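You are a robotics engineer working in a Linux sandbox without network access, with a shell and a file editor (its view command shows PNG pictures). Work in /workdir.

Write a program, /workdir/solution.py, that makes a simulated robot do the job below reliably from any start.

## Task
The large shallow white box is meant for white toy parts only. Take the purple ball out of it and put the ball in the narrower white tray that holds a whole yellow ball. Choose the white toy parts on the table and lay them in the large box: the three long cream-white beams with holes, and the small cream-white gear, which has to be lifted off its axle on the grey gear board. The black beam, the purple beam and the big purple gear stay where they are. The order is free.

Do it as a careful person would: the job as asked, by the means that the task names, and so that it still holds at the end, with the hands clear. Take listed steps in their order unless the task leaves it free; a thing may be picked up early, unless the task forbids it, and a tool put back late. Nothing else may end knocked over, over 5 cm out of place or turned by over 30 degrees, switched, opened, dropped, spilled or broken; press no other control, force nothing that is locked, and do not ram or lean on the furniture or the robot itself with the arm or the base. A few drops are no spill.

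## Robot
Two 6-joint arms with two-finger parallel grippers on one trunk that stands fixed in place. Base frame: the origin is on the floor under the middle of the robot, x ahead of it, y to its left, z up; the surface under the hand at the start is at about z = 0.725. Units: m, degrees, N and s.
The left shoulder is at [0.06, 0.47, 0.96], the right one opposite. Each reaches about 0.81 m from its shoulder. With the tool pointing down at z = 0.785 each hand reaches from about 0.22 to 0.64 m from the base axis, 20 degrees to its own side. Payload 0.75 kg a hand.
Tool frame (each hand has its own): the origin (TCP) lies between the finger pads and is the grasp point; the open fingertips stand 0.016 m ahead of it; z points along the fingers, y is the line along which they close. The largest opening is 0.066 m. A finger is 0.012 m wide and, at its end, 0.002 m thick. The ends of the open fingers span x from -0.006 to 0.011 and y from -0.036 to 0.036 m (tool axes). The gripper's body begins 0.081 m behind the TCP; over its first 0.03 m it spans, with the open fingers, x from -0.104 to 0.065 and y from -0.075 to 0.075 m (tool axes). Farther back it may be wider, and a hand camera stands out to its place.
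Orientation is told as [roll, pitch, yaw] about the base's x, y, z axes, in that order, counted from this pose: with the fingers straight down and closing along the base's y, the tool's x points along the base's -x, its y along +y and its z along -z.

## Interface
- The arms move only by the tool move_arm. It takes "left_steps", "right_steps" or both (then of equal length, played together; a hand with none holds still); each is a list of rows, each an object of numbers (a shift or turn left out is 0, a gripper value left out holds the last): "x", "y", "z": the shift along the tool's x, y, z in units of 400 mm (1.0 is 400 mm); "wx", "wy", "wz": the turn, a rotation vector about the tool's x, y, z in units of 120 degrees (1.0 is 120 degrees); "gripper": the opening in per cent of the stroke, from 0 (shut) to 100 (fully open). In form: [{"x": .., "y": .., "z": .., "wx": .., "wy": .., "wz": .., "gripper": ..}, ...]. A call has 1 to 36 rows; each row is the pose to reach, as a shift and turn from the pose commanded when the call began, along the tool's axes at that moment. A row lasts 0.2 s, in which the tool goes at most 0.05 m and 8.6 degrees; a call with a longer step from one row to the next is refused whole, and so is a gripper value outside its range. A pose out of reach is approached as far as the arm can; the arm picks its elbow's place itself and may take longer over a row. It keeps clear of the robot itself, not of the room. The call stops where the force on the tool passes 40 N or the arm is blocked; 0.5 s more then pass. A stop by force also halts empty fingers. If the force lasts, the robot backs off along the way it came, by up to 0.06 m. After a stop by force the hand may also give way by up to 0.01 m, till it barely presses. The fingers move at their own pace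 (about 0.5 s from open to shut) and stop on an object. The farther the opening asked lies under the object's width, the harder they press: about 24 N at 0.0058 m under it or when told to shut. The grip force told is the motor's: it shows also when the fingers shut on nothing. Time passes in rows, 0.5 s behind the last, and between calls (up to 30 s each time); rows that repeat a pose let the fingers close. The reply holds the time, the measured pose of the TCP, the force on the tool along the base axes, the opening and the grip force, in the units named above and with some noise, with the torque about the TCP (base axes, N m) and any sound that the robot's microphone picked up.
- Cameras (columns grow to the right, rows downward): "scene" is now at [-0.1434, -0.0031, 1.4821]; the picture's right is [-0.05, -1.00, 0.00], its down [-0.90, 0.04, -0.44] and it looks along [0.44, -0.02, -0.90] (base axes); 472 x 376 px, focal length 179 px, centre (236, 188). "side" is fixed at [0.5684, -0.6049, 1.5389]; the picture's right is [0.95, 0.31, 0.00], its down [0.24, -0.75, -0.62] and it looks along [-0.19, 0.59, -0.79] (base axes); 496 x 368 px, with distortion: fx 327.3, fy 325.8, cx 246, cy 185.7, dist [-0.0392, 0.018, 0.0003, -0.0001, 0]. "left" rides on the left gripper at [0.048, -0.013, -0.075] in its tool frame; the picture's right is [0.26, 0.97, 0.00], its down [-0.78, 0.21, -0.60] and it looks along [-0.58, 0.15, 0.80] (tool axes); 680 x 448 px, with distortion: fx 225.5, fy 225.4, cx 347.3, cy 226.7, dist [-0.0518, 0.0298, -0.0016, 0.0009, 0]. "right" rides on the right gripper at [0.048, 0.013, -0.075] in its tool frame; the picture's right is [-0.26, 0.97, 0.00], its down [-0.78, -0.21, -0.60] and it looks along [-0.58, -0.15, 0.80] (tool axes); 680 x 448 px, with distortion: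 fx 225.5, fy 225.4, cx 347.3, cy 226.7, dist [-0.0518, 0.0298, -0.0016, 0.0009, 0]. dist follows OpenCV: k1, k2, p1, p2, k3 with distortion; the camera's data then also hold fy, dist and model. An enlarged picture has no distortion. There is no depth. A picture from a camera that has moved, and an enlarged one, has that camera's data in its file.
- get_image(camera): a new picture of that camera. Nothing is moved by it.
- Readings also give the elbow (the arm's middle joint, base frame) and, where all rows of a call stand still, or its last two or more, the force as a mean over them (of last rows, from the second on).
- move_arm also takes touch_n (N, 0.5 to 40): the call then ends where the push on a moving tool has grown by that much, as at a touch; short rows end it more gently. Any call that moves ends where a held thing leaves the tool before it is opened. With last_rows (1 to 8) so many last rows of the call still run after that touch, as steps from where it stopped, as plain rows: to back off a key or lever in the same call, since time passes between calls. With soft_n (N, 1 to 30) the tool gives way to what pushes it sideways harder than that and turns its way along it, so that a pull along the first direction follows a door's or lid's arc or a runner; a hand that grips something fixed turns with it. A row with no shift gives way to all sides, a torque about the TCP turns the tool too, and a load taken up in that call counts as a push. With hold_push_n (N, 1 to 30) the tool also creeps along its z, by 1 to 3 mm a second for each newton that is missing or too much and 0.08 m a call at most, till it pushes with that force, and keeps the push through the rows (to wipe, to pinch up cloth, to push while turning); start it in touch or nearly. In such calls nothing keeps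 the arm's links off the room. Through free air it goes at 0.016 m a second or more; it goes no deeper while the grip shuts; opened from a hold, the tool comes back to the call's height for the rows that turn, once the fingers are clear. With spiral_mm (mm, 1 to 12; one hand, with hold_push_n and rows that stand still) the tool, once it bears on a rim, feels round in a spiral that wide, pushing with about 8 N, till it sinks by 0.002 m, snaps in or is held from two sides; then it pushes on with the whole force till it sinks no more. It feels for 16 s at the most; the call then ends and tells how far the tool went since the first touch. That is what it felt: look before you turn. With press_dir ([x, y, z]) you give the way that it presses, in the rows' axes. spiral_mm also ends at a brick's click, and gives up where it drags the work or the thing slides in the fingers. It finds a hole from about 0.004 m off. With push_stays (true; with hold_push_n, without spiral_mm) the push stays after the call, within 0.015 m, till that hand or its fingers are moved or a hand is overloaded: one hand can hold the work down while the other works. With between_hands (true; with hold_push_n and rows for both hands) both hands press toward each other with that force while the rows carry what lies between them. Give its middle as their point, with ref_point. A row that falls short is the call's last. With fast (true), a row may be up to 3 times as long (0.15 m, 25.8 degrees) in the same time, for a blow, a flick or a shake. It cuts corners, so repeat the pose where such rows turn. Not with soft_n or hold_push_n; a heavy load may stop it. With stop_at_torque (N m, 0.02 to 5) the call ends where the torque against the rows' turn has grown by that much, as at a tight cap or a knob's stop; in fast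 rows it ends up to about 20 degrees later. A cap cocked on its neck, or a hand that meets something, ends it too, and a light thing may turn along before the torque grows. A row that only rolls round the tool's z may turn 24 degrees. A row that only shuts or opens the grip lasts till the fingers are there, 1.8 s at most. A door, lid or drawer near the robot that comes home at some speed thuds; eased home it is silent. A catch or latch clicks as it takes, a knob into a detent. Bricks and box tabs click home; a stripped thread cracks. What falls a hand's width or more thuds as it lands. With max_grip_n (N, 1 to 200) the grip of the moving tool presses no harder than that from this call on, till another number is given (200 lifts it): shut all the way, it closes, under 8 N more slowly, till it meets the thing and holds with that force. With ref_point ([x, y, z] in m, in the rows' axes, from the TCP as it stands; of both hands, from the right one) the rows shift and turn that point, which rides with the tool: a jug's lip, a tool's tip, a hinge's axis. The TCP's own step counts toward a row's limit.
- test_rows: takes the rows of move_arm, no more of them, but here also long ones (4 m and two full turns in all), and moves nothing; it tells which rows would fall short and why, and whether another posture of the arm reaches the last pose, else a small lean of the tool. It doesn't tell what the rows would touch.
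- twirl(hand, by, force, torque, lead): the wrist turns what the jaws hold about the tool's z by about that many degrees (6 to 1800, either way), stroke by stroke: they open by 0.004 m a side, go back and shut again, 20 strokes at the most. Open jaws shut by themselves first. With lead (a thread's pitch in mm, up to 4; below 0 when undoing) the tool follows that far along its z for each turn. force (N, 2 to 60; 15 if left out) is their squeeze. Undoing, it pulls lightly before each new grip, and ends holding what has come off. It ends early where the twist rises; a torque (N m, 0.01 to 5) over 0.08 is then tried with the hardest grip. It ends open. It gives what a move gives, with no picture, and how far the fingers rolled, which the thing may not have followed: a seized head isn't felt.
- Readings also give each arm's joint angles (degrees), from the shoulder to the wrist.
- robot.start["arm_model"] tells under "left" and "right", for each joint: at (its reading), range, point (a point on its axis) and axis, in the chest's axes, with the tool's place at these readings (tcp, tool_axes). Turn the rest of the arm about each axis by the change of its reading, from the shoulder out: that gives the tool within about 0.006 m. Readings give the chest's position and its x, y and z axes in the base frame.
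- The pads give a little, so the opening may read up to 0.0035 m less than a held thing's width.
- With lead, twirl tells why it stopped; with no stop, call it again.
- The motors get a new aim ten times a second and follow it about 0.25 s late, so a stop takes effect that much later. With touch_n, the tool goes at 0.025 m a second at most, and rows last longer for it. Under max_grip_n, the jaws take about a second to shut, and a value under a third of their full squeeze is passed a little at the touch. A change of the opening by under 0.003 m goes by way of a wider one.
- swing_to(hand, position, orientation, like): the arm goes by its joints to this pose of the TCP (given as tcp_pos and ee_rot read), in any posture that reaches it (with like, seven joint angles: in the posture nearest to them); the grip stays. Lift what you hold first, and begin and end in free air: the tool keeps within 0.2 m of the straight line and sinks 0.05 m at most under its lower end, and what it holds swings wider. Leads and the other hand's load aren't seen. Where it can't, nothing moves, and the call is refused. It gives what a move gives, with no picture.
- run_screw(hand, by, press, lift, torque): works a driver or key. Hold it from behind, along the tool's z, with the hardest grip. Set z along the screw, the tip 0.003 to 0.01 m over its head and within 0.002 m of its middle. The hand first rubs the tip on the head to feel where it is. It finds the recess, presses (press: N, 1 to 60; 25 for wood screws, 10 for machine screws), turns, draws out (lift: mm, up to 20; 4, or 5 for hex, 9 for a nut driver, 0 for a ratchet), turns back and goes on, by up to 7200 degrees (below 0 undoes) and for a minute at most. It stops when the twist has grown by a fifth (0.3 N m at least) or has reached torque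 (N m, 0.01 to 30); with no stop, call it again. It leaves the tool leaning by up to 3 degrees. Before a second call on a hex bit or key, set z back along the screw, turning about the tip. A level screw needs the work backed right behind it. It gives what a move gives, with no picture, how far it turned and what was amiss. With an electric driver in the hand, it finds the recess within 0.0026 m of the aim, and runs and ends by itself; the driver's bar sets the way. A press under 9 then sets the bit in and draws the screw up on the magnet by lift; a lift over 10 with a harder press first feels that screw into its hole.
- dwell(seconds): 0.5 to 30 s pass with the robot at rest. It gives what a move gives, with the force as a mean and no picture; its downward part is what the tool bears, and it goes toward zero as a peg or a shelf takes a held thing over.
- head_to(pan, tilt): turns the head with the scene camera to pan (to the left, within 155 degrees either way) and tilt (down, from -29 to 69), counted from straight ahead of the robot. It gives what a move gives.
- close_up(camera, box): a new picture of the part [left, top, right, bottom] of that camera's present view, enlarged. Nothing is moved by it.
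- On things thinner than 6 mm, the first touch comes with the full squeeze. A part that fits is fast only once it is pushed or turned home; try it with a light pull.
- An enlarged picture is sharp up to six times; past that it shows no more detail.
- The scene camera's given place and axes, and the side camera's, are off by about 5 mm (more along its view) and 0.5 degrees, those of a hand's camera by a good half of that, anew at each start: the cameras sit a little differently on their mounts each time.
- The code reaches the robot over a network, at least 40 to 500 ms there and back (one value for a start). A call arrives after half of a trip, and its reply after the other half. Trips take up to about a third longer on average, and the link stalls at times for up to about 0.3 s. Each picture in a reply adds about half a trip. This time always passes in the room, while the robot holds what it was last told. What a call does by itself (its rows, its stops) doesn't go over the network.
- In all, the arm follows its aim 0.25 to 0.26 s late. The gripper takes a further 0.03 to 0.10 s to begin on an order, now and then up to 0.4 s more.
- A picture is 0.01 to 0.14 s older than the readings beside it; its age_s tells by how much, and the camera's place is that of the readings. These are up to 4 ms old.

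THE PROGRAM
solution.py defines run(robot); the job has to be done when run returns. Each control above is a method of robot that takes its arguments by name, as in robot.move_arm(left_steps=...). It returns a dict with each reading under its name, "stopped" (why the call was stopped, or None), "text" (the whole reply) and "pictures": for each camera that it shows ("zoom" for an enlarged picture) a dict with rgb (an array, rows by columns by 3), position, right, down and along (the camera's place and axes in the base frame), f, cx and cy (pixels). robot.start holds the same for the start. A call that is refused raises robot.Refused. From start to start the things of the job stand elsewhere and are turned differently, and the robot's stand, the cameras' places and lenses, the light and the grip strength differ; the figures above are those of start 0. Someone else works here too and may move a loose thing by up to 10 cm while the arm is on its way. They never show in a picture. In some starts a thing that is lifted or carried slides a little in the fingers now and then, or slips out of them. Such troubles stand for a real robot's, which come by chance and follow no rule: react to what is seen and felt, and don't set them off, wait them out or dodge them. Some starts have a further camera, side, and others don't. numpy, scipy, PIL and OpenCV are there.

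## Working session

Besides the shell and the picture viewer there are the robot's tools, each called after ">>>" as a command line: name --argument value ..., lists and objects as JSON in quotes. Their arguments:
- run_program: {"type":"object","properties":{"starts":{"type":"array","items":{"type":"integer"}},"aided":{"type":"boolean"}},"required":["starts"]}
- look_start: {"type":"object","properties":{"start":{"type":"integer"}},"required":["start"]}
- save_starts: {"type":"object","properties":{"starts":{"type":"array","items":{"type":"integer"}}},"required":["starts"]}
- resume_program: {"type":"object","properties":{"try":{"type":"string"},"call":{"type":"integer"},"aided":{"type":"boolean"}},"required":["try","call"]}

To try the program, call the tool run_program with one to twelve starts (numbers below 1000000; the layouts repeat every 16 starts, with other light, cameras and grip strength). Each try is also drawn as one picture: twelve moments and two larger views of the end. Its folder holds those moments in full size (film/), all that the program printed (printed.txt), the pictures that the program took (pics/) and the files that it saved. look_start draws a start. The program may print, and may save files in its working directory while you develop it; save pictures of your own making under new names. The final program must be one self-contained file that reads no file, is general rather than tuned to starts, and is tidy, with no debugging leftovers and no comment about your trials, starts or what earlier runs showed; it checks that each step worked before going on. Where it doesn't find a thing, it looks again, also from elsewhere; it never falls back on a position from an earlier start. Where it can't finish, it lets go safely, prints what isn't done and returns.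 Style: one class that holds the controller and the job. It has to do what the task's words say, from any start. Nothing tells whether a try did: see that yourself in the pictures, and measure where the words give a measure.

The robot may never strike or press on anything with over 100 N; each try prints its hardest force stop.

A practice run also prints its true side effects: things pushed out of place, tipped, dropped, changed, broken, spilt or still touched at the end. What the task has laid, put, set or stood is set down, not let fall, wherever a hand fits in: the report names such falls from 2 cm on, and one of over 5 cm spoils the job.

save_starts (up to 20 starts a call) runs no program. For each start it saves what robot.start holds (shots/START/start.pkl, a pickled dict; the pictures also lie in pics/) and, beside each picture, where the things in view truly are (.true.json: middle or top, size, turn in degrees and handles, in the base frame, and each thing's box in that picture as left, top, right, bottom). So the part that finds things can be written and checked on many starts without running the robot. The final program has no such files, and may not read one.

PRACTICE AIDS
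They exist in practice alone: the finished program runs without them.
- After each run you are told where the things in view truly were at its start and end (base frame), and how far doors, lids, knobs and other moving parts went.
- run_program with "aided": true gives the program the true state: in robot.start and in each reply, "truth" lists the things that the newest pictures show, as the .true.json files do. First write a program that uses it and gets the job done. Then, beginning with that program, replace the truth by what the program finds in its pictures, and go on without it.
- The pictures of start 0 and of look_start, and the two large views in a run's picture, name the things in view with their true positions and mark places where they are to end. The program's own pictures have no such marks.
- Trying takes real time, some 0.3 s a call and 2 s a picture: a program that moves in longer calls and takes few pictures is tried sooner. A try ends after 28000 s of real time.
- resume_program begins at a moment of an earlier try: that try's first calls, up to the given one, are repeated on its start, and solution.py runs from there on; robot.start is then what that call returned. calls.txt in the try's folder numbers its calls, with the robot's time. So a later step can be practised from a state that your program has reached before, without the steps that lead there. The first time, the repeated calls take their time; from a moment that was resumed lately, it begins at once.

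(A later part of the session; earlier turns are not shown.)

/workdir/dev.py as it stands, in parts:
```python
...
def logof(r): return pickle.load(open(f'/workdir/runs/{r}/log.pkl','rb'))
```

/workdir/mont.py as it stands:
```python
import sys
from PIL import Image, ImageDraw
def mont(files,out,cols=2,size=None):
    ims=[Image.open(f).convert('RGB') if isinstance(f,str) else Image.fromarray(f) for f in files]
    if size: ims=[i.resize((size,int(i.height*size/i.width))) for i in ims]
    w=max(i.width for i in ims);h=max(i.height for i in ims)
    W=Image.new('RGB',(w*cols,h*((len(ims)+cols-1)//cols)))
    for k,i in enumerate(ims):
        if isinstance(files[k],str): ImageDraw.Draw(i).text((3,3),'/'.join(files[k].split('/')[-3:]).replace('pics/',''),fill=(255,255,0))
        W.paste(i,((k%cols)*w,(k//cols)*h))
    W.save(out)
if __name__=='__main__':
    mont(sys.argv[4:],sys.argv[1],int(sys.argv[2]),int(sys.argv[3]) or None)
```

>>> run_program --starts '[2,5,4,7,8,9,10,11,12,13,14,15]' --aided true

```text
start 2: the program ran to its end; ended at 345 s after 228 calls; force stops 0; side effects: none; picture: runs/011_start2/film.png
truly, at the start (base frame, m): plastic ball middle [0.368, -0.12, 0.755], turned -90.0 degrees; white ball tray top [0.556, 0.153, 0.728], turned 71.0 degrees; long kit beam middle [0.296, -0.37, 0.729], turned -115.0 degrees; white empty parts tray top [0.368, -0.12, 0.728], turned -90.0 degrees; long kit beam middle [0.606, -0.369, 0.729], turned 152.0 degrees; long kit beam middle [0.448, -0.35, 0.729], turned -90.0 degrees; small gear middle [0.64, -0.155, 0.758], turned -90.0 degrees; long kit beam middle [0.358, -0.35, 0.729], turned -90.0 degrees; plastic ball middle [0.521, 0.099, 0.755], turned 73.0 degrees; empty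 parts tray middle [0.368, -0.12, 0.74], turned -90.0 degrees; ball tray middle [0.556, 0.153, 0.742], turned 71.0 degrees; big gear middle [0.64, -0.105, 0.758], turned -90.0 degrees; gear board middle [0.64, -0.13, 0.747], turned -90.0 degrees; printer power switch middle [0.57, 0.341, 0.791], turned to 24.0 degrees (shut 0.0, open 24.0)
truly, at the end (base frame, m): plastic ball middle [0.563, 0.185, 0.755], turned -38.0 degrees; white ball tray top [0.557, 0.153, 0.728], turned 71.0 degrees; long kit beam middle [0.296, -0.37, 0.729], turned -115.0 degrees; white empty parts tray top [0.368, -0.12, 0.728], turned -90.0 degrees; long kit beam middle [0.606, -0.369, 0.729], turned 152.0 degrees; long kit beam middle [0.448, -0.35, 0.729], turned -90.0 degrees; small gear middle [0.603, -0.142, 0.748], turned 9.0 degrees; long kit beam middle [0.358, -0.35, 0.729], turned -90.0 degrees; printer front flap middle [0.57, 0.525, 0.935], turned to -0.0 degrees (shut 0.0, open 88.0); funnel middle [0.37, 0.59, 0.787], turned -90.0 degrees; printer power switch middle [0.57, 0.341, 0.791], turned to 24.0 degrees (shut 0.0, open 24.0)
truly, parts that move: printer power switch turns from 0 (shut) to 24 (open) degrees: 24 at the start, 24 to 24 on the way, 24 at the end; printer front flap turns from 0 (shut) to 88 (open) degrees: -0 at the start, -0 to -0 on the way, -0 at the end; printer paper drawer slides from 0 (shut) to 310 (open) mm: 0 at the start, 0 to 0 on the way, 0 at the end
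Trying again: it slipped out of the fingers
Trying again: the fingers did not get the gear
Trying again: the gear is not where the map has it
Trying again: the gear is not where the map has it
Trying again: the gear is not where the map has it
Trying again: the gear is not where the map has it
Trying again: the gear is not where the map has it
Trying again: the gear is not where the map has it
Trying again: the gear is not where the map has it
Trying again: the gear is not where the map has it
Trying again: the gear is not where the map has it
Trying again: the gear is not where the map has it
Trying again: the gear is not where the map has it
Not done: the white gear into the large box
Not done: a white beam into the large box
Not done: a white beam into the large box
Not done: a white beam into the large box

start 5: the program ran to its end; ended at 272 s after 202 calls; force stops 0; side effects: none; picture: runs/011_start5/film.png
truly, at the start (base frame, m): plastic ball middle [0.417, -0.07, 0.755], turned -90.0 degrees; white ball tray top [0.611, 0.188, 0.728], turned 13.0 degrees; long kit beam middle [0.231, -0.272, 0.729], turned 53.0 degrees; white empty parts tray top [0.417, -0.07, 0.728], turned -90.0 degrees; long kit beam middle [0.613, -0.317, 0.729], turned -100.0 degrees; long kit beam middle [0.557, -0.257, 0.729], turned -85.0 degrees; small gear middle [0.59, -0.105, 0.758], turned -90.0 degrees; empty parts tray middle [0.417, -0.07, 0.74], turned -90.0 degrees; plastic ball middle [0.546, 0.189, 0.755], turned 15.0 degrees; long kit beam middle [0.407, -0.3, 0.729], turned -90.0 degrees; big gear middle [0.59, -0.055, 0.758], turned -90.0 degrees; gear board middle [0.59, -0.08, 0.747], turned -90.0 degrees; ball tray middle [0.611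, 0.188, 0.742], turned 13.0 degrees
truly, at the end (base frame, m): plastic ball middle [0.626, 0.189, 0.755], turned -61.0 degrees; white ball tray top [0.612, 0.188, 0.728], turned 13.0 degrees; long kit beam middle [0.496, -0.075, 0.733], turned -89.0 degrees; white empty parts tray top [0.426, -0.064, 0.728], turned -89.0 degrees; long kit beam middle [0.37, -0.057, 0.733], turned -87.0 degrees; long kit beam middle [0.419, -0.058, 0.733], turned -88.0 degrees; small gear middle [0.465, -0.008, 0.732], turned -139.0 degrees; printer front flap middle [0.52, 0.575, 0.935], turned to -0.0 degrees (shut 0.0, open 88.0); print key middle [0.624, 0.427, 1.151], slid to -0.0 (shut 0.0, open 0.002); stop key middle [0.626, 0.394, 1.151], slid to -0.0 (shut 0.0, open 0.002); long kit beam middle [0.407, -0.3, 0.729], turned -90.0 degrees; funnel middle [0.32, 0.64, 0.787], turned -90.0 degrees
truly, parts that move: printer front flap turns from 0 (shut) to 88 (open) degrees: -0 at the start, -0 to -0 on the way, -0 at the end; print key slides from 0 (shut) to 2 (open) mm: -0 at the start, -0 to -0 on the way, -0 at the end; stop key slides from 0 (shut) to 2 (open) mm: -0 at the start, -0 to -0 on the way, -0 at the end; printer power switch turns from 0 (shut) to 24 (open) degrees: 24 at the start, 24 to 24 on the way, 24 at the end; printer paper drawer slides from 0 (shut) to 310 (open) mm: 0 at the start, 0 to 0 on the way, 0 at the end

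start 4: the program ran to its end; ended at 359 s after 209 calls; force stops 1, the hardest at 40 N; side effects: none; picture: runs/011_start4/film.png
truly, at the start (base frame, m): plastic ball middle [0.255, 0.156, 0.755], turned -45.0 degrees; white ball tray top [0.297, 0.479, 0.728], turned 3.0 degrees; long kit beam middle [0.385, -0.071, 0.729], turned -61.0 degrees; white empty parts tray top [0.255, 0.156, 0.728], turned -45.0 degrees; long kit beam middle [0.532, 0.176, 0.729], turned 18.0 degrees; long kit beam middle [0.474, 0.049, 0.729], turned -45.0 degrees; small gear middle [0.492, 0.343, 0.758], turned -45.0 degrees; long kit beam middle [0.41, -0.014, 0.729], turned -45.0 degrees; empty parts tray middle [0.255, 0.156, 0.74], turned -45.0 degrees; big gear middle [0.456, 0.379, 0.758], turned -45.0 degrees; ball tray middle [0.297, 0.479, 0.742], turned 3.0 degrees; plastic ball middle [0.234, 0.492, 0.755], turned 5.0 degrees; gear board middle [0.474, 0.361, 0.747], turned -45.0 degrees; long kit beam middle [0.523, 0.495, 0.729], turned -55.0 degrees; stop key middle [0.164, 0.721, 1.151], slid to -0.0 (shut 0.0, open 0.002)
truly, at the end (base frame, m): plastic ball middle [0.326, 0.478, 0.755], turned -6.0 degrees; white ball tray top [0.297, 0.479, 0.728], turned 3.0 degrees; long kit beam middle [0.262, 0.099, 0.733], turned -48.0 degrees; white empty parts tray top [0.276, 0.156, 0.728], turned -47.0 degrees; long kit beam middle [0.276, 0.135, 0.733], turned -49.0 degrees; long kit beam middle [0.211, 0.215, 0.733], turned -142.0 degrees; small gear middle [0.337, 0.141, 0.732], turned -70.0 degrees; plastic ball middle [0.234, 0.491, 0.755], turned 5.0 degrees; stop key middle [0.164, 0.721, 1.151], slid to -0.0 (shut 0.0,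 open 0.002); ball tray middle [0.297, 0.479, 0.742], turned 3.0 degrees; big gear middle [0.458, 0.379, 0.758], turned -44.0 degrees; gear board middle [0.476, 0.361, 0.747], turned -44.0 degrees; empty parts tray middle [0.276, 0.156, 0.74], turned -47.0 degrees; long kit beam middle [0.523, 0.495, 0.729], turned -55.0 degrees
truly, parts that move: stop key slides from 0 (shut) to 2 (open) mm: -0 at the start, -0 to -0 on the way, -0 at the end; printer power switch turns from 0 (shut) to 24 (open) degrees: 24 at the start, 24 to 24 on the way, 24 at the end

start 7: the program ran to its end; ended at 270 s after 203 calls; force stops 1, the hardest at 41 N; side effects: none; picture: runs/011_start7/film.png
truly, at the start (base frame, m): plastic ball middle [0.268, 0.169, 0.755], turned -45.0 degrees; white ball tray top [0.295, 0.474, 0.728], turned -61.0 degrees; long kit beam middle [0.368, -0.048, 0.729], turned 141.0 degrees; white empty parts tray top [0.268, 0.169, 0.728], turned -45.0 degrees; long kit beam middle [0.631, 0.176, 0.729], turned 13.0 degrees; long kit beam middle [0.487, 0.063, 0.729], turned -45.0 degrees; small gear middle [0.492, 0.343, 0.758], turned -45.0 degrees; big gear middle [0.456, 0.379, 0.758], turned -45.0 degrees; ball tray middle [0.295, 0.474, 0.742], turned -61.0 degrees; plastic ball middle [0.278, 0.537, 0.755], turned -59.0 degrees; long kit beam middle [0.424, -0.001, 0.729], turned -45.0 degrees; empty parts tray middle [0.268, 0.169, 0.74], turned -45.0 degrees; gear board middle [0.474, 0.361, 0.747], turned -45.0 degrees; long kit beam middle [0.523, 0.495, 0.729], turned -55.0 degrees
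truly, at the end (base frame, m): plastic ball middle [0.31, 0.426, 0.755], turned 10.0 degrees; white ball tray top [0.296, 0.475, 0.728], turned -61.0 degrees; long kit beam middle [0.288, 0.142, 0.733], turned 133.0 degrees; white empty parts tray top [0.286, 0.176, 0.728], turned -45.0 degrees; long kit beam middle [0.259, 0.129, 0.733], turned 134.0 degrees; long kit beam middle [0.347, 0.199, 0.733], turned -46.0 degrees; small gear middle [0.343, 0.161, 0.732], turned -69.0 degrees; plastic ball middle [0.279, 0.537, 0.755], turned -57.0 degrees; ball tray middle [0.296, 0.475, 0.742], turned -61.0 degrees; big gear middle [0.457, 0.379, 0.758], turned -44.0 degrees; gear board middle [0.475, 0.362, 0.747], turned -44.0 degrees; empty parts tray middle [0.286, 0.176, 0.74], turned -45.0 degrees
truly, parts that move: printer power switch turns from 0 (shut) to 24 (open) degrees: 24 at the start, 24 to 24 on the way, 24 at the end

start 8: the program ran to its end; ended at 305 s after 190 calls; force stops 0; side effects: none; picture: runs/011_start8/film.png
truly, at the start (base frame, m): plastic ball middle [0.257, 0.158, 0.755], turned -45.0 degrees; white ball tray top [0.277, 0.501, 0.728], turned -4.0 degrees; long kit beam middle [0.38, -0.061, 0.729], turned -61.0 degrees; white empty parts tray top [0.257, 0.158, 0.728], turned -45.0 degrees; long kit beam middle [0.619, 0.202, 0.729], turned 90.0 degrees; long kit beam middle [0.477, 0.052, 0.729], turned -45.0 degrees; small gear middle [0.492, 0.343, 0.758], turned -45.0 degrees; ball tray middle [0.277, 0.501, 0.742], turned -4.0 degrees; big gear middle [0.456, 0.379, 0.758], turned -45.0 degrees; long kit beam middle [0.413, -0.011, 0.729], turned -45.0 degrees; plastic ball middle [0.216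, 0.521, 0.755], turned -2.0 degrees; empty parts tray middle [0.257, 0.158, 0.74], turned -45.0 degrees; gear board middle [0.474, 0.361, 0.747], turned -45.0 degrees; long kit beam middle [0.523, 0.495, 0.729], turned -55.0 degrees
truly, at the end (base frame, m): plastic ball middle [0.31, 0.492, 0.755], turned 1.0 degrees; white ball tray top [0.277, 0.501, 0.728], turned -4.0 degrees; long kit beam middle [0.273, 0.157, 0.733], turned -133.0 degrees; white empty parts tray top [0.255, 0.161, 0.728], turned -44.0 degrees; long kit beam middle [0.21, 0.093, 0.733], turned -39.0 degrees; long kit beam middle [0.246, 0.18, 0.733], turned -133.0 degrees; small gear middle [0.322, 0.144, 0.732], turned -68.0 degrees; plastic ball middle [0.216, 0.521, 0.755], turned -2.0 degrees; ball tray middle [0.277, 0.501, 0.742], turned -4.0 degrees; big gear middle [0.457, 0.378, 0.758], turned -45.0 degrees; gear board middle [0.475, 0.36, 0.747], turned -45.0 degrees; empty parts tray middle [0.255, 0.161, 0.74], turned -44.0 degrees

start 9: the program ran to its end; ended at 305 s after 237 calls; force stops 1, the hardest at 40 N; side effects: none; picture: runs/011_start9/film.png
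truly, at the start (base frame, m): plastic ball middle [0.38, -0.062, 0.755], turned -90.0 degrees; white ball tray top [0.577, 0.238, 0.728], turned 54.0 degrees; long kit beam middle [0.272, -0.276, 0.729], turned -147.0 degrees; white empty parts tray top [0.38, -0.062, 0.728], turned -90.0 degrees; long kit beam middle [0.565, -0.206, 0.729], turned 85.0 degrees; long kit beam middle [0.514, -0.314, 0.729], turned 6.0 degrees; small gear middle [0.59, -0.055, 0.758], turned -90.0 degrees; long kit beam middle [0.37, -0.292, 0.729], turned -90.0 degrees; empty parts tray middle [0.38, -0.062, 0.74], turned -90.0 degrees; plastic ball middle [0.528, 0.196, 0.755], turned 56.0 degrees; big gear middle [0.59, -0.005, 0.758], turned -90.0 degrees; sponge middle [0.73, -0.25, 0.741]; gear board middle [0.59, -0.03, 0.747], turned -90.0 degrees
truly, at the end (base frame, m): plastic ball middle [0.59, 0.252, 0.755], turned -32.0 degrees; white ball tray top [0.579, 0.238, 0.728], turned 54.0 degrees; long kit beam middle [0.357, -0.053, 0.733], turned -91.0 degrees; white empty parts tray top [0.378, -0.05, 0.728], turned -90.0 degrees; long kit beam middle [0.454, -0.078, 0.733], turned 89.0 degrees; long kit beam middle [0.323, -0.059, 0.733], turned 90.0 degrees; small gear middle [0.418, 0.0, 0.732], turned -137.0 degrees; printer front flap middle [0.52, 0.625, 0.935], turned to -0.0 degrees (shut 0.0, open 88.0); long kit beam middle [0.37, -0.292, 0.729], turned -90.0 degrees; funnel middle [0.32, 0.69, 0.787], turned -90.0 degrees
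truly, parts that move: printer front flap turns from 0 (shut) to 88 (open) degrees: -0 at the start, -0 to -0 on the way, -0 at the end; print key slides from 0 (shut) to 2 (open) mm: -0 at the start, -0 to -0 on the way, -0 at the end; printer power switch turns from 0 (shut) to 24 (open) degrees: 24 at the start, 24 to 24 on the way, 24 at the end; printer paper drawer slides from 0 (shut) to 310 (open) mm: 0 at the start, 0 to 0 on the way, 0 at the end
Trying again: the beam is not seen in the box

start 10: the program ran to its end; ended at 291 s after 220 calls; force stops 0; side effects: none; picture: runs/011_start10/film.png
truly, at the start (base frame, m): plastic ball middle [0.38, -0.019, 0.755], turned -90.0 degrees; white ball tray top [0.478, 0.252, 0.728], turned -15.0 degrees; long kit beam middle [0.281, -0.225, 0.729], turned -159.0 degrees; white empty parts tray top [0.38, -0.019, 0.728], turned -90.0 degrees; long kit beam middle [0.552, -0.288, 0.729], turned 86.0 degrees; long kit beam middle [0.456, -0.327, 0.729], turned 36.0 degrees; small gear middle [0.59, -0.105, 0.758], turned -90.0 degrees; long kit beam middle [0.37, -0.249, 0.729], turned -90.0 degrees; empty parts tray middle [0.38, -0.019, 0.74], turned -90.0 degrees; big gear middle [0.59, -0.055, 0.758], turned -90.0 degrees; gear board middle [0.59, -0.08, 0.747], turned -90.0 degrees; sponge middle [0.73, -0.3, 0.741]; plastic ball middle [0.421, 0.283, 0.755], turned -13.0 degrees; ball tray middle [0.478, 0.252, 0.742], turned -15.0 degrees
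truly, at the end (base frame, m): plastic ball middle [0.511, 0.241, 0.755], turned -86.0 degrees; white ball tray top [0.481, 0.251, 0.728], turned -15.0 degrees; long kit beam middle [0.346, -0.028, 0.733], turned -90.0 degrees; white empty parts tray top [0.363, -0.014, 0.728], turned -90.0 degrees; long kit beam middle [0.377, -0.039, 0.733], turned 91.0 degrees; long kit beam middle [0.311, -0.015, 0.733], turned 89.0 degrees; small gear middle [0.401, 0.04, 0.732], turned -139.0 degrees; printer front flap middle [0.52, 0.575, 0.935], turned to -0.0 degrees (shut 0.0, open 88.0); plastic ball middle [0.424, 0.282, 0.755], turned -13.0 degrees; long kit beam middle [0.37, -0.249, 0.729], turned -90.0 degrees; printer power switch middle [0.52, 0.391, 0.791], turned to 24.0 degrees (shut 0.0, open 24.0); funnel middle [0.32, 0.64, 0.787], turned -90.0 degrees; ball tray middle [0.481, 0.251, 0.742], turned -15.0 degrees
truly, parts that move: printer front flap turns from 0 (shut) to 88 (open) degrees: -0 at the start, -0 to -0 on the way, -0 at the end; printer power switch turns from 0 (shut) to 24 (open) degrees: 24 at the start, 24 to 24 on the way, 24 at the end; printer paper drawer slides from 0 (shut) to 310 (open) mm: 0 at the start, 0 to 0 on the way, 0 at the end

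start 11: the program ran to its end; ended at 271 s after 194 calls; force stops 0; side effects: none; picture: runs/011_start11/film.png
truly, at the start (base frame, m): plastic ball middle [0.301, 0.13, 0.755], turned -90.0 degrees; white ball tray top [0.48, 0.393, 0.728], turned 170.0 degrees; long kit beam middle [0.224, -0.137, 0.729], turned -60.0 degrees; white empty parts tray top [0.301, 0.13, 0.728], turned -90.0 degrees; long kit beam middle [0.48, -0.073, 0.729], turned 0.0 degrees; long kit beam middle [0.468, -0.133, 0.729], turned -7.0 degrees; small gear middle [0.59, 0.095, 0.758], turned -90.0 degrees; long kit beam middle [0.291, -0.1, 0.729], turned -90.0 degrees; empty parts tray middle [0.301, 0.13, 0.74], turned -90.0 degrees; plastic ball middle [0.539, 0.367, 0.755], turned 172.0 degrees; ball tray middle [0.48, 0.393, 0.742], turned 170.0 degrees; big gear middle [0.59, 0.145, 0.758], turned -90.0 degrees; gear board middle [0.59, 0.12, 0.747], turned -90.0 degrees
truly, at the end (base frame, m): plastic ball middle [0.462, 0.396, 0.755], turned -47.0 degrees; white ball tray top [0.48, 0.393, 0.728], turned 170.0 degrees; long kit beam middle [0.228, 0.104, 0.733], turned -88.0 degrees; white empty parts tray top [0.298, 0.123, 0.728], turned -91.0 degrees; long kit beam middle [0.287, 0.111, 0.733], turned 89.0 degrees; long kit beam middle [0.259, 0.098, 0.733], turned 92.0 degrees; small gear middle [0.328, 0.055, 0.732], turned -23.0 degrees; ball tray middle [0.48, 0.393, 0.742], turned 170.0 degrees; plastic ball middle [0.539, 0.367, 0.755], turned 172.0 degrees; printer power switch middle [0.521, 0.591, 0.791], turned to 24.0 degrees (shut 0.0, open 24.0); empty parts tray middle [0.298, 0.123, 0.74], turned -91.0 degrees
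truly, parts that move: printer power switch turns from 0 (shut) to 24 (open) degrees: 24 at the start, 24 to 24 on the way, 24 at the end; printer front flap turns from 0 (shut) to 88 (open) degrees: -0 at the start, -0 to -0 on the way, -0 at the end; printer paper drawer slides from 0 (shut) to 310 (open) mm: 0 at the start, 0 to 0 on the way, 0 at the end

start 12: the program ran to its end; ended at 310 s after 221 calls; force stops 1, the hardest at 40 N; side effects: none; picture: runs/011_start12/film.png
truly, at the start (base frame, m): plastic ball middle [0.389, -0.12, 0.755], turned -90.0 degrees; white ball tray top [0.533, 0.122, 0.728], turned 173.0 degrees; long kit beam middle [0.33, -0.357, 0.729], turned 91.0 degrees; white empty parts tray top [0.389, -0.12, 0.728], turned -90.0 degrees; long kit beam middle [0.592, -0.357, 0.729], turned -154.0 degrees; long kit beam middle [0.469, -0.35, 0.729], turned -90.0 degrees; small gear middle [0.64, -0.155, 0.758], turned -90.0 degrees; long kit beam middle [0.379, -0.35, 0.729], turned -90.0 degrees; empty parts tray middle [0.389, -0.12, 0.74], turned -90.0 degrees; ball tray middle [0.533, 0.122, 0.742], turned 173.0 degrees; plastic ball middle [0.593, 0.098, 0.755], turned 175.0 degrees; big gear middle [0.64, -0.105, 0.758], turned -90.0 degrees; gear board middle [0.64, -0.13, 0.747], turned -90.0 degrees
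truly, at the end (base frame, m): plastic ball middle [0.489, 0.123, 0.755], turned -65.0 degrees; white ball tray top [0.534, 0.121, 0.728], turned 173.0 degrees; long kit beam middle [0.319, -0.118, 0.733], turned 89.0 degrees; white empty parts tray top [0.377, -0.114, 0.728], turned -90.0 degrees; long kit beam middle [0.37, -0.029, 0.733], turned -178.0 degrees; long kit beam middle [0.363, -0.116, 0.733], turned -89.0 degrees; small gear middle [0.417, -0.17, 0.732], turned -162.0 degrees; long kit beam middle [0.379, -0.35, 0.729], turned -90.0 degrees; printer front flap middle [0.57, 0.525, 0.935], turned to -0.0 degrees (shut 0.0, open 88.0); funnel middle [0.37, 0.59, 0.787], turned -90.0 degrees
truly, parts that move: printer front flap turns from 0 (shut) to 88 (open) degrees: -0 at the start, -0 to -0 on the way, -0 at the end; printer power switch turns from 0 (shut) to 24 (open) degrees: 24 at the start, 24 to 24 on the way, 24 at the end
Trying again: the fingers did not get the beam

start 13: the program ran to its end; ended at 327 s after 203 calls; force stops 0; side effects: none; picture: runs/011_start13/film.png
truly, at the start (base frame, m): plastic ball middle [0.38, -0.042, 0.755], turned -90.0 degrees; white ball tray top [0.542, 0.264, 0.728], turned -7.0 degrees; long kit beam middle [0.309, -0.261, 0.729], turned 68.0 degrees; white empty parts tray top [0.38, -0.042, 0.728], turned -90.0 degrees; long kit beam middle [0.584, -0.189, 0.729], turned 5.0 degrees; long kit beam middle [0.49, -0.247, 0.729], turned -175.0 degrees; small gear middle [0.59, -0.105, 0.758], turned -90.0 degrees; long kit beam middle [0.37, -0.272, 0.729], turned -90.0 degrees; empty parts tray middle [0.38, -0.042, 0.74], turned -90.0 degrees; big gear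 middle [0.59, -0.055, 0.758], turned -90.0 degrees; gear board middle [0.59, -0.08, 0.747], turned -90.0 degrees; plastic ball middle [0.482, 0.288, 0.755], turned -5.0 degrees; ball tray middle [0.542, 0.264, 0.742], turned -7.0 degrees; sponge middle [0.73, -0.3, 0.741]
truly, at the end (base frame, m): plastic ball middle [0.558, 0.259, 0.755], turned -108.0 degrees; white ball tray top [0.543, 0.264, 0.728], turned -7.0 degrees; long kit beam middle [0.383, -0.053, 0.736], turned 88.0 degrees; white empty parts tray top [0.369, -0.032, 0.728], turned -90.0 degrees; long kit beam middle [0.317, -0.046, 0.733], turned 85.0 degrees; long kit beam middle [0.347, -0.042, 0.733], turned -93.0 degrees; small gear middle [0.406, 0.013, 0.732], turned -123.0 degrees; printer front flap middle [0.52, 0.575, 0.935], turned to -0.0 degrees (shut 0.0, open 88.0); print key middle [0.624, 0.427, 1.151], slid to -0.0 (shut 0.0, open 0.002); stop key middle [0.626, 0.394, 1.151], slid to -0.0 (shut 0.0, open 0.002); long kit beam middle [0.37, -0.272, 0.729], turned -90.0 degrees; funnel middle [0.32, 0.64, 0.787], turned -90.0 degrees; plastic ball middle [0.482, 0.287, 0.755], turned -5.0 degrees
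truly, parts that move: printer front flap turns from 0 (shut) to 88 (open) degrees: -0 at the start, -0 to -0 on the way, -0 at the end; print key slides from 0 (shut) to 2 (open) mm: -0 at the start, -0 to -0 on the way, -0 at the end; stop key slides from 0 (shut) to 2 (open) mm: -0 at the start, -0 to -0 on the way, -0 at the end; printer power switch turns from 0 (shut) to 24 (open) degrees: 24 at the start, 24 to 24 on the way, 24 at the end; printer paper drawer slides from 0 (shut) to 310 (open) mm: 0 at the start, 0 to 0 on the way, 0 at the end

start 14: the program ran to its end; ended at 442 s after 270 calls; force stops 1, the hardest at 41 N; side effects: gear small on the floor; picture: runs/011_start14/film.png
truly, at the start (base frame, m): plastic ball middle [0.43, -0.068, 0.755], turned -90.0 degrees; white ball tray top [0.605, 0.187, 0.728], turned -84.0 degrees; long kit beam middle [0.308, -0.321, 0.729], turned 118.0 degrees; white empty parts tray top [0.43, -0.068, 0.728], turned -90.0 degrees; long kit beam middle [0.632, -0.296, 0.729], turned -102.0 degrees; long kit beam middle [0.523, -0.274, 0.729], turned 67.0 degrees; small gear middle [0.64, -0.155, 0.758], turned -90.0 degrees; long kit beam middle [0.42, -0.298, 0.729], turned -90.0 degrees; empty parts tray middle [0.43, -0.068, 0.74], turned -90.0 degrees
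truly, at the end (base frame, m): plastic ball middle [0.602, 0.144, 0.755], turned -62.0 degrees; white ball tray top [0.606, 0.187, 0.728], turned -84.0 degrees; long kit beam middle [0.377, -0.077, 0.733], turned 88.0 degrees; white empty parts tray top [0.431, -0.067, 0.728], turned -90.0 degrees; long kit beam middle [0.486, -0.066, 0.733], turned -88.0 degrees; long kit beam middle [0.405, -0.082, 0.733], turned 90.0 degrees; small gear middle [0.529, -0.73, 0.022], turned -97.0 degrees; printer front flap middle [0.57, 0.525, 0.935], turned to -0.0 degrees (shut 0.0, open 88.0); funnel middle [0.37, 0.59, 0.787], turned -90.0 degrees; long kit beam middle [0.42, -0.298, 0.729], turned -90.0 degrees; print key middle [0.674, 0.377, 1.151], slid to -0.0 (shut 0.0, open 0.002); printer power switch middle [0.57, 0.341, 0.791], turned to 24.0 degrees (shut 0.0, open 24.0); stop key middle [0.676, 0.344, 1.151], slid to -0.0 (shut 0.0, open 0.002)
truly, parts that move: printer front flap turns from 0 (shut) to 88 (open) degrees: -0 at the start, -0 to -0 on the way, -0 at the end; print key slides from 0 (shut) to 2 (open) mm: -0 at the start, -0 to -0 on the way, -0 at the end; stop key slides from 0 (shut) to 2 (open) mm: -0 at the start, -0 to -0 on the way, -0 at the end; printer power switch turns from 0 (shut) to 24 (open) degrees: 24 at the start, 24 to 24 on the way, 24 at the end; printer paper drawer slides from 0 (shut) to 310 (open) mm: 0 at the start, 0 to 0 on the way, 0 at the end
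Trying again: it slipped out of the fingers
Not done: the white gear into the large box

start 15: the program ran to its end; ended at 515 s after 314 calls; force stops 4, the hardest at 45 N; side effects: none; picture: runs/011_start15/film.png
truly, at the start (base frame, m): plastic ball middle [0.38, -0.027, 0.755], turned -90.0 degrees; white ball tray top [0.454, 0.25, 0.728], turned 177.0 degrees; long kit beam middle [0.241, -0.306, 0.729], turned -29.0 degrees; white empty parts tray top [0.38, -0.027, 0.728], turned -90.0 degrees; long kit beam middle [0.647, -0.195, 0.729], turned -159.0 degrees; long kit beam middle [0.494, -0.292, 0.729], turned 68.0 degrees; small gear middle [0.59, -0.105, 0.758], turned -90.0 degrees; long kit beam middle [0.37, -0.257, 0.729], turned -90.0 degrees; empty parts tray middle [0.38, -0.027, 0.74], turned -90.0 degrees; ball tray middle [0.454, 0.25, 0.742], turned 177.0 degrees; sponge middle [0.73, -0.3, 0.741]; plastic ball middle [0.516, 0.23, 0.755], turned 178.0 degrees; gear board middle [0.59, -0.08, 0.747], turned -90.0 degrees; big gear middle [0.59, -0.055, 0.758], turned -90.0 degrees
truly, at the end (base frame, m): plastic ball middle [0.415, 0.241, 0.755], turned 12.0 degrees; white ball tray top [0.455, 0.249, 0.728], turned 177.0 degrees; long kit beam middle [0.398, -0.008, 0.733], turned 179.0 degrees; white empty parts tray top [0.38, -0.018, 0.728], turned -90.0 degrees; long kit beam middle [0.376, -0.091, 0.733], turned 179.0 degrees; long kit beam middle [0.383, -0.047, 0.733], turned 0.0 degrees; small gear middle [0.423, 0.032, 0.732], turned -140.0 degrees; printer front flap middle [0.52, 0.575, 0.935], turned to -0.0 degrees (shut 0.0, open 88.0); print key middle [0.624, 0.427, 1.151],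 slid to -0.0 (shut 0.0, open 0.002); stop key middle [0.626, 0.394, 1.151], slid to -0.0 (shut 0.0, open 0.002); long kit beam middle [0.37, -0.257, 0.729], turned -90.0 degrees; printer power switch middle [0.52, 0.391, 0.791], turned to 24.0 degrees (shut 0.0, open 24.0); funnel middle [0.32, 0.64, 0.787], turned -90.0 degrees; ball tray middle [0.455, 0.249, 0.742], turned 177.0 degrees
truly, parts that move: printer front flap turns from 0 (shut) to 88 (open) degrees: -0 at the start, -0 to -0 on the way, -0 at the end; print key slides from 0 (shut) to 2 (open) mm: -0 at the start, -0 to -0 on the way, -0 at the end; stop key slides from 0 (shut) to 2 (open) mm: -0 at the start, -0 to -0 on the way, -0 at the end; printer power switch turns from 0 (shut) to 24 (open) degrees: 24 at the start, 24 to 24 on the way, 24 at the end
Trying again: the fingers did not get the beam
Trying again: the beam is not seen in the box
Trying again: the fingers did not get the beam
Trying again: the beam is not seen in the box
```

```bash
cd /workdir; for s in 2 14; do echo "== $s"; awk '/PLAN gear/{f=1} f{print} /TROUBLE/{if(f)exit}' runs/011_start$s/trace.txt | grep -v "fit box" | cut -c1-190 | sed 's/  */ /g' | tail -19; done; for s in 5 4 7 8 9 10 11 12 13 15; do echo -n "$s: "; grep -E "BOARD" runs/011_start$s/trace.txt | cut -c8- | tr '\n' ' '; grep "PLAN gear" runs/011_start$s/trace.txt | tail -1 | sed 's/.*pitch/p/' | tr '\n' ' '; grep -A1 "^ *[0-9.]* BOARD" runs/011_start$s/trace.txt >/dev/null; grep "open 0.0 w 0.04[0-5]" runs/011_start$s/trace.txt | awk '{print $7}'; done
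```

```text
== 2
 70.6 go r [ 0.351 -0.134 0.853] err [-2.6 -2.8 -0.7] q [49 37 84 0 60 0] w 0.0659 F [2.3, 2.4, 6.1]
 71.8 go r [ 0.351 -0.134 0.853] err [ 0.5 0.1 -1.4] q [49 38 83 0 60 0] w 0.0659 F [-12.6, -11.6, 0.1]
 71.8 CAL right twist [-2.3 2.2 2. ] shift [-4.8 -5.7 -1.3] mount [-6.2 0.7 4.7]
 71.8 PLAN gear box 5.99 right [-0.002 -0.004 0.01 ] pitch 32 roll -10 head 89
 75.3 send r open 0.066 w 0.0659 p [ 0.348 -0.1389 0.8504] F [-9.2, -10.3, 0.6] 
 79.9 go r [ 0.619 -0.199 0.831] err [-0.7 -0.1 0.7] q [ 18 60 54 38 46 -88] w 0.0659 F [-22.1, -6.4, 4.2]
 79.9 fit gear [ 0.6388 -0.1626 0.7584] d [-2.3 -5.6 3.4] -0.0 s 0.99 m 0.99 v 1.0 pic 24
 81.3 send r open 0.057 w 0.057 p [ 0.6196 -0.1994 0.8316] F [-18.2, -4.7, 2.6] 
 82.9 go r [ 0.637 -0.167 0.79 ] err [ 1. 2.3 -1.4] q [ 21 71 40 36 46 -83] w 0.057 F [-28.0, -10.1, 4.9]
 82.9 fit gear [ 0.6386 -0.1603 0.7587] d [-0.2 2.3 0.3] 0.0 s 0.98 m 0.98 v 0.89 pic 25
 84.2 go r [ 0.637 -0.164 0.786] err [-1.1 -0.1 -0.3] q [ 21 71 42 37 45 -84] w 0.057 F [30.1, 11.4, -9.2]
 85.8 go r [ 0.637 -0.164 0.768] err [ 1.6 -0.2 1.8] q [ 21 73 40 36 45 -83] w 0.057 F [-25.5, -9.6, 5.8]
 87.1 send r open 0.0 w 0.0431 p [ 0.6395 -0.1641 0.7711] F [-16.9, -6.1, 4.7] 
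 89.1 go r [ 0.64 -0.164 0.795] err [-0.3 -0.8 -0.1] q [ 21 70 40 35 46 -81] w 0.0431 F [29.3, 11.2, -9.3]
 89.1 BOARD 0.81 pic 26
 89.1 PUT
 91.3 send r None w 0.0046 p [ 0.6199 -0.1551 0.8028] F [-26.1, -10.9, 3.9] stopped in row 7 (right hand): the held thing left the tool; the commanded pose is now the measured one
 91.3 go r [ 0.397 -0.062 0.79 ] err [223. -93.3 12.8] q [ 23 68 42 28 48 -68] w 0.0046 F [-26.1, -10.9, 3.9]
 91.3 TROUBLE it slipped out of the fingers pic 26
== 14
 70.5 go r [ 0.403 -0.09 0.851] err [-1. -0.5 -1.4] q [48 46 68 0 61 -1] w 0.0659 F [0.9, 2.2, 5.2]
 70.5 CAL right twist [ 0.2 3. -2.3] shift [-5.1 -8.9 -0.3] mount [-4.6 0.8 3.9]
 70.5 PLAN gear box 5.8 right [-0.002 -0.004 0.01 ] pitch 32 roll -10 head 84
 74.5 send r open 0.066 w 0.0659 p [ 0.3969 -0.1 0.8474] F [0.5, 1.3, 5.4] 
 79.1 go r [ 0.611 -0.199 0.831] err [ 0.6 -1.5 0. ] q [ 19 58 58 36 42 -86] w 0.0659 F [-17.9, -5.7, 4.9]
 79.1 fit gear [ 0.636 -0.1639 0.759 ] d [-3.6 -7.4 4. ] -0.0 s 0.99 m 0.95 v 1.0 pic 24
 80.8 send r open 0.057 w 0.057 p [ 0.6129 -0.2001 0.8312] F [-12.8, -3.9, 5.1] 
 82.4 go r [ 0.634 -0.168 0.791] err [-1.2 1.4 0.3] q [ 22 69 44 33 42 -82] w 0.057 F [-23.1, -9.2, 3.2]
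 82.4 fit gear [ 0.6354 -0.1607 0.7593] d [-0.6 3.2 0.2] -0.0 s 0.98 m 1.0 v 0.98 pic 25
 83.8 go r [ 0.633 -0.165 0.787] err [0.5 0.5 0.5] q [ 22 70 43 34 43 -81] w 0.057 F [-23.4, -9.6, 4.2]
 87.8 go r [ 0.633 -0.165 0.769] err [ 0.1 -0.3 0.9] q [ 22 71 44 35 41 -83] w 0.057 F [24.0, 11.1, -10.0]
 89.2 send r open 0.0 w 0.0433 p [ 0.6317 -0.1658 0.7693] F [25.8, 10.2, -2.9] 
 91.3 go r [ 0.632 -0.166 0.793] err [-0.9 -1.7 -2. ] q [ 22 69 45 33 43 -81] w 0.0433 F [19.4, 8.1, -9.1]
 91.3 BOARD 0.86 pic 26
 91.3 PUT
 92.8 go r [ 0.631 -0.167 0.8 ] err [ 0. -0.1 0.4] q [ 22 68 45 33 43 -81] w 0.0433 F [17.9, 6.8, -8.5]
 94.7 send r None w 0.0056 p [ 0.619 -0.1654 0.8026] F [-17.1, -6.9, 2.2] stopped in row 7 (right hand): the held thing left the tool; the commanded pose is now the measured one
 94.7 go r [ 0.456 -0.123 0.8 ] err [163.4 -42.1 2.6] q [ 23 66 46 27 45 -69] w 0.0056 F [-17.1, -6.9, 2.2]
 94.7 TROUBLE it slipped out of the fingers pic 26
5: BOARD 0.83 pic 26 p 32 roll -10 head 90 0.0429
4: BOARD 0.91 pic 21 p 0 roll 0 head -35 0.0429
7: BOARD 0.94 pic 21 p 0 roll 0 head -41 0.043
8: BOARD 0.97 pic 21 p 0 roll 0 head -42 0.0426
9: BOARD 0.89 pic 26 p 40 roll -9 head 87 0.042
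10: BOARD 0.86 pic 34 p 36 roll -5 head 84 0.0434
11: BOARD 0.94 pic 21 p 32 roll 5 head -80 0.0435
12: BOARD 0.87 pic 26 p 32 roll -10 head 83 0.0435
13: BOARD 0.82 pic 26 p 40 roll -5 head 85 0.0435
15: BOARD 0.86 pic 26 p 32 roll -5 head 90 0.0429
```

```bash
cd /workdir && python3 - <<'EOF'
from dev import *
ims=[]
for r in ('011_start2','011_start14','011_start12'):
    L=logof(r)
    ii=[i for i,e in enumerate(L) if e['tag']=='take' and any('gear' in t['name'] for t in e['truth']) and e['camera']=='right']
    k=[i for i in ii if .040<L[i]['state']['right_width']<.046][0]
    ims+= [L[k-1]['pic']['rgb'],L[k]['pic']['rgb']]
    print(r,k,[(t['name'],t['centre'],t['tilt']) for t in L[k]['truth'] if 'gear' in t['name']])
mont(ims,'v/a.png',2,640)
EOF
```

```text
011_start2 26 [('small gear', [0.643, -0.156, 0.782], 1), ('big gear', [0.642, -0.106, 0.758], 0), ('gear board', [0.643, -0.131, 0.747], 0)]
011_start14 26 [('small gear', [0.638, -0.158, 0.78], 1), ('big gear', [0.639, -0.107, 0.758], 0), ('gear board', [0.639, -0.132, 0.747], 0)]
011_start12 26 [('small gear', [0.642, -0.158, 0.779], 1), ('big gear', [0.642, -0.107, 0.758], 0), ('gear board', [0.642, -0.132, 0.747], 0)]
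```

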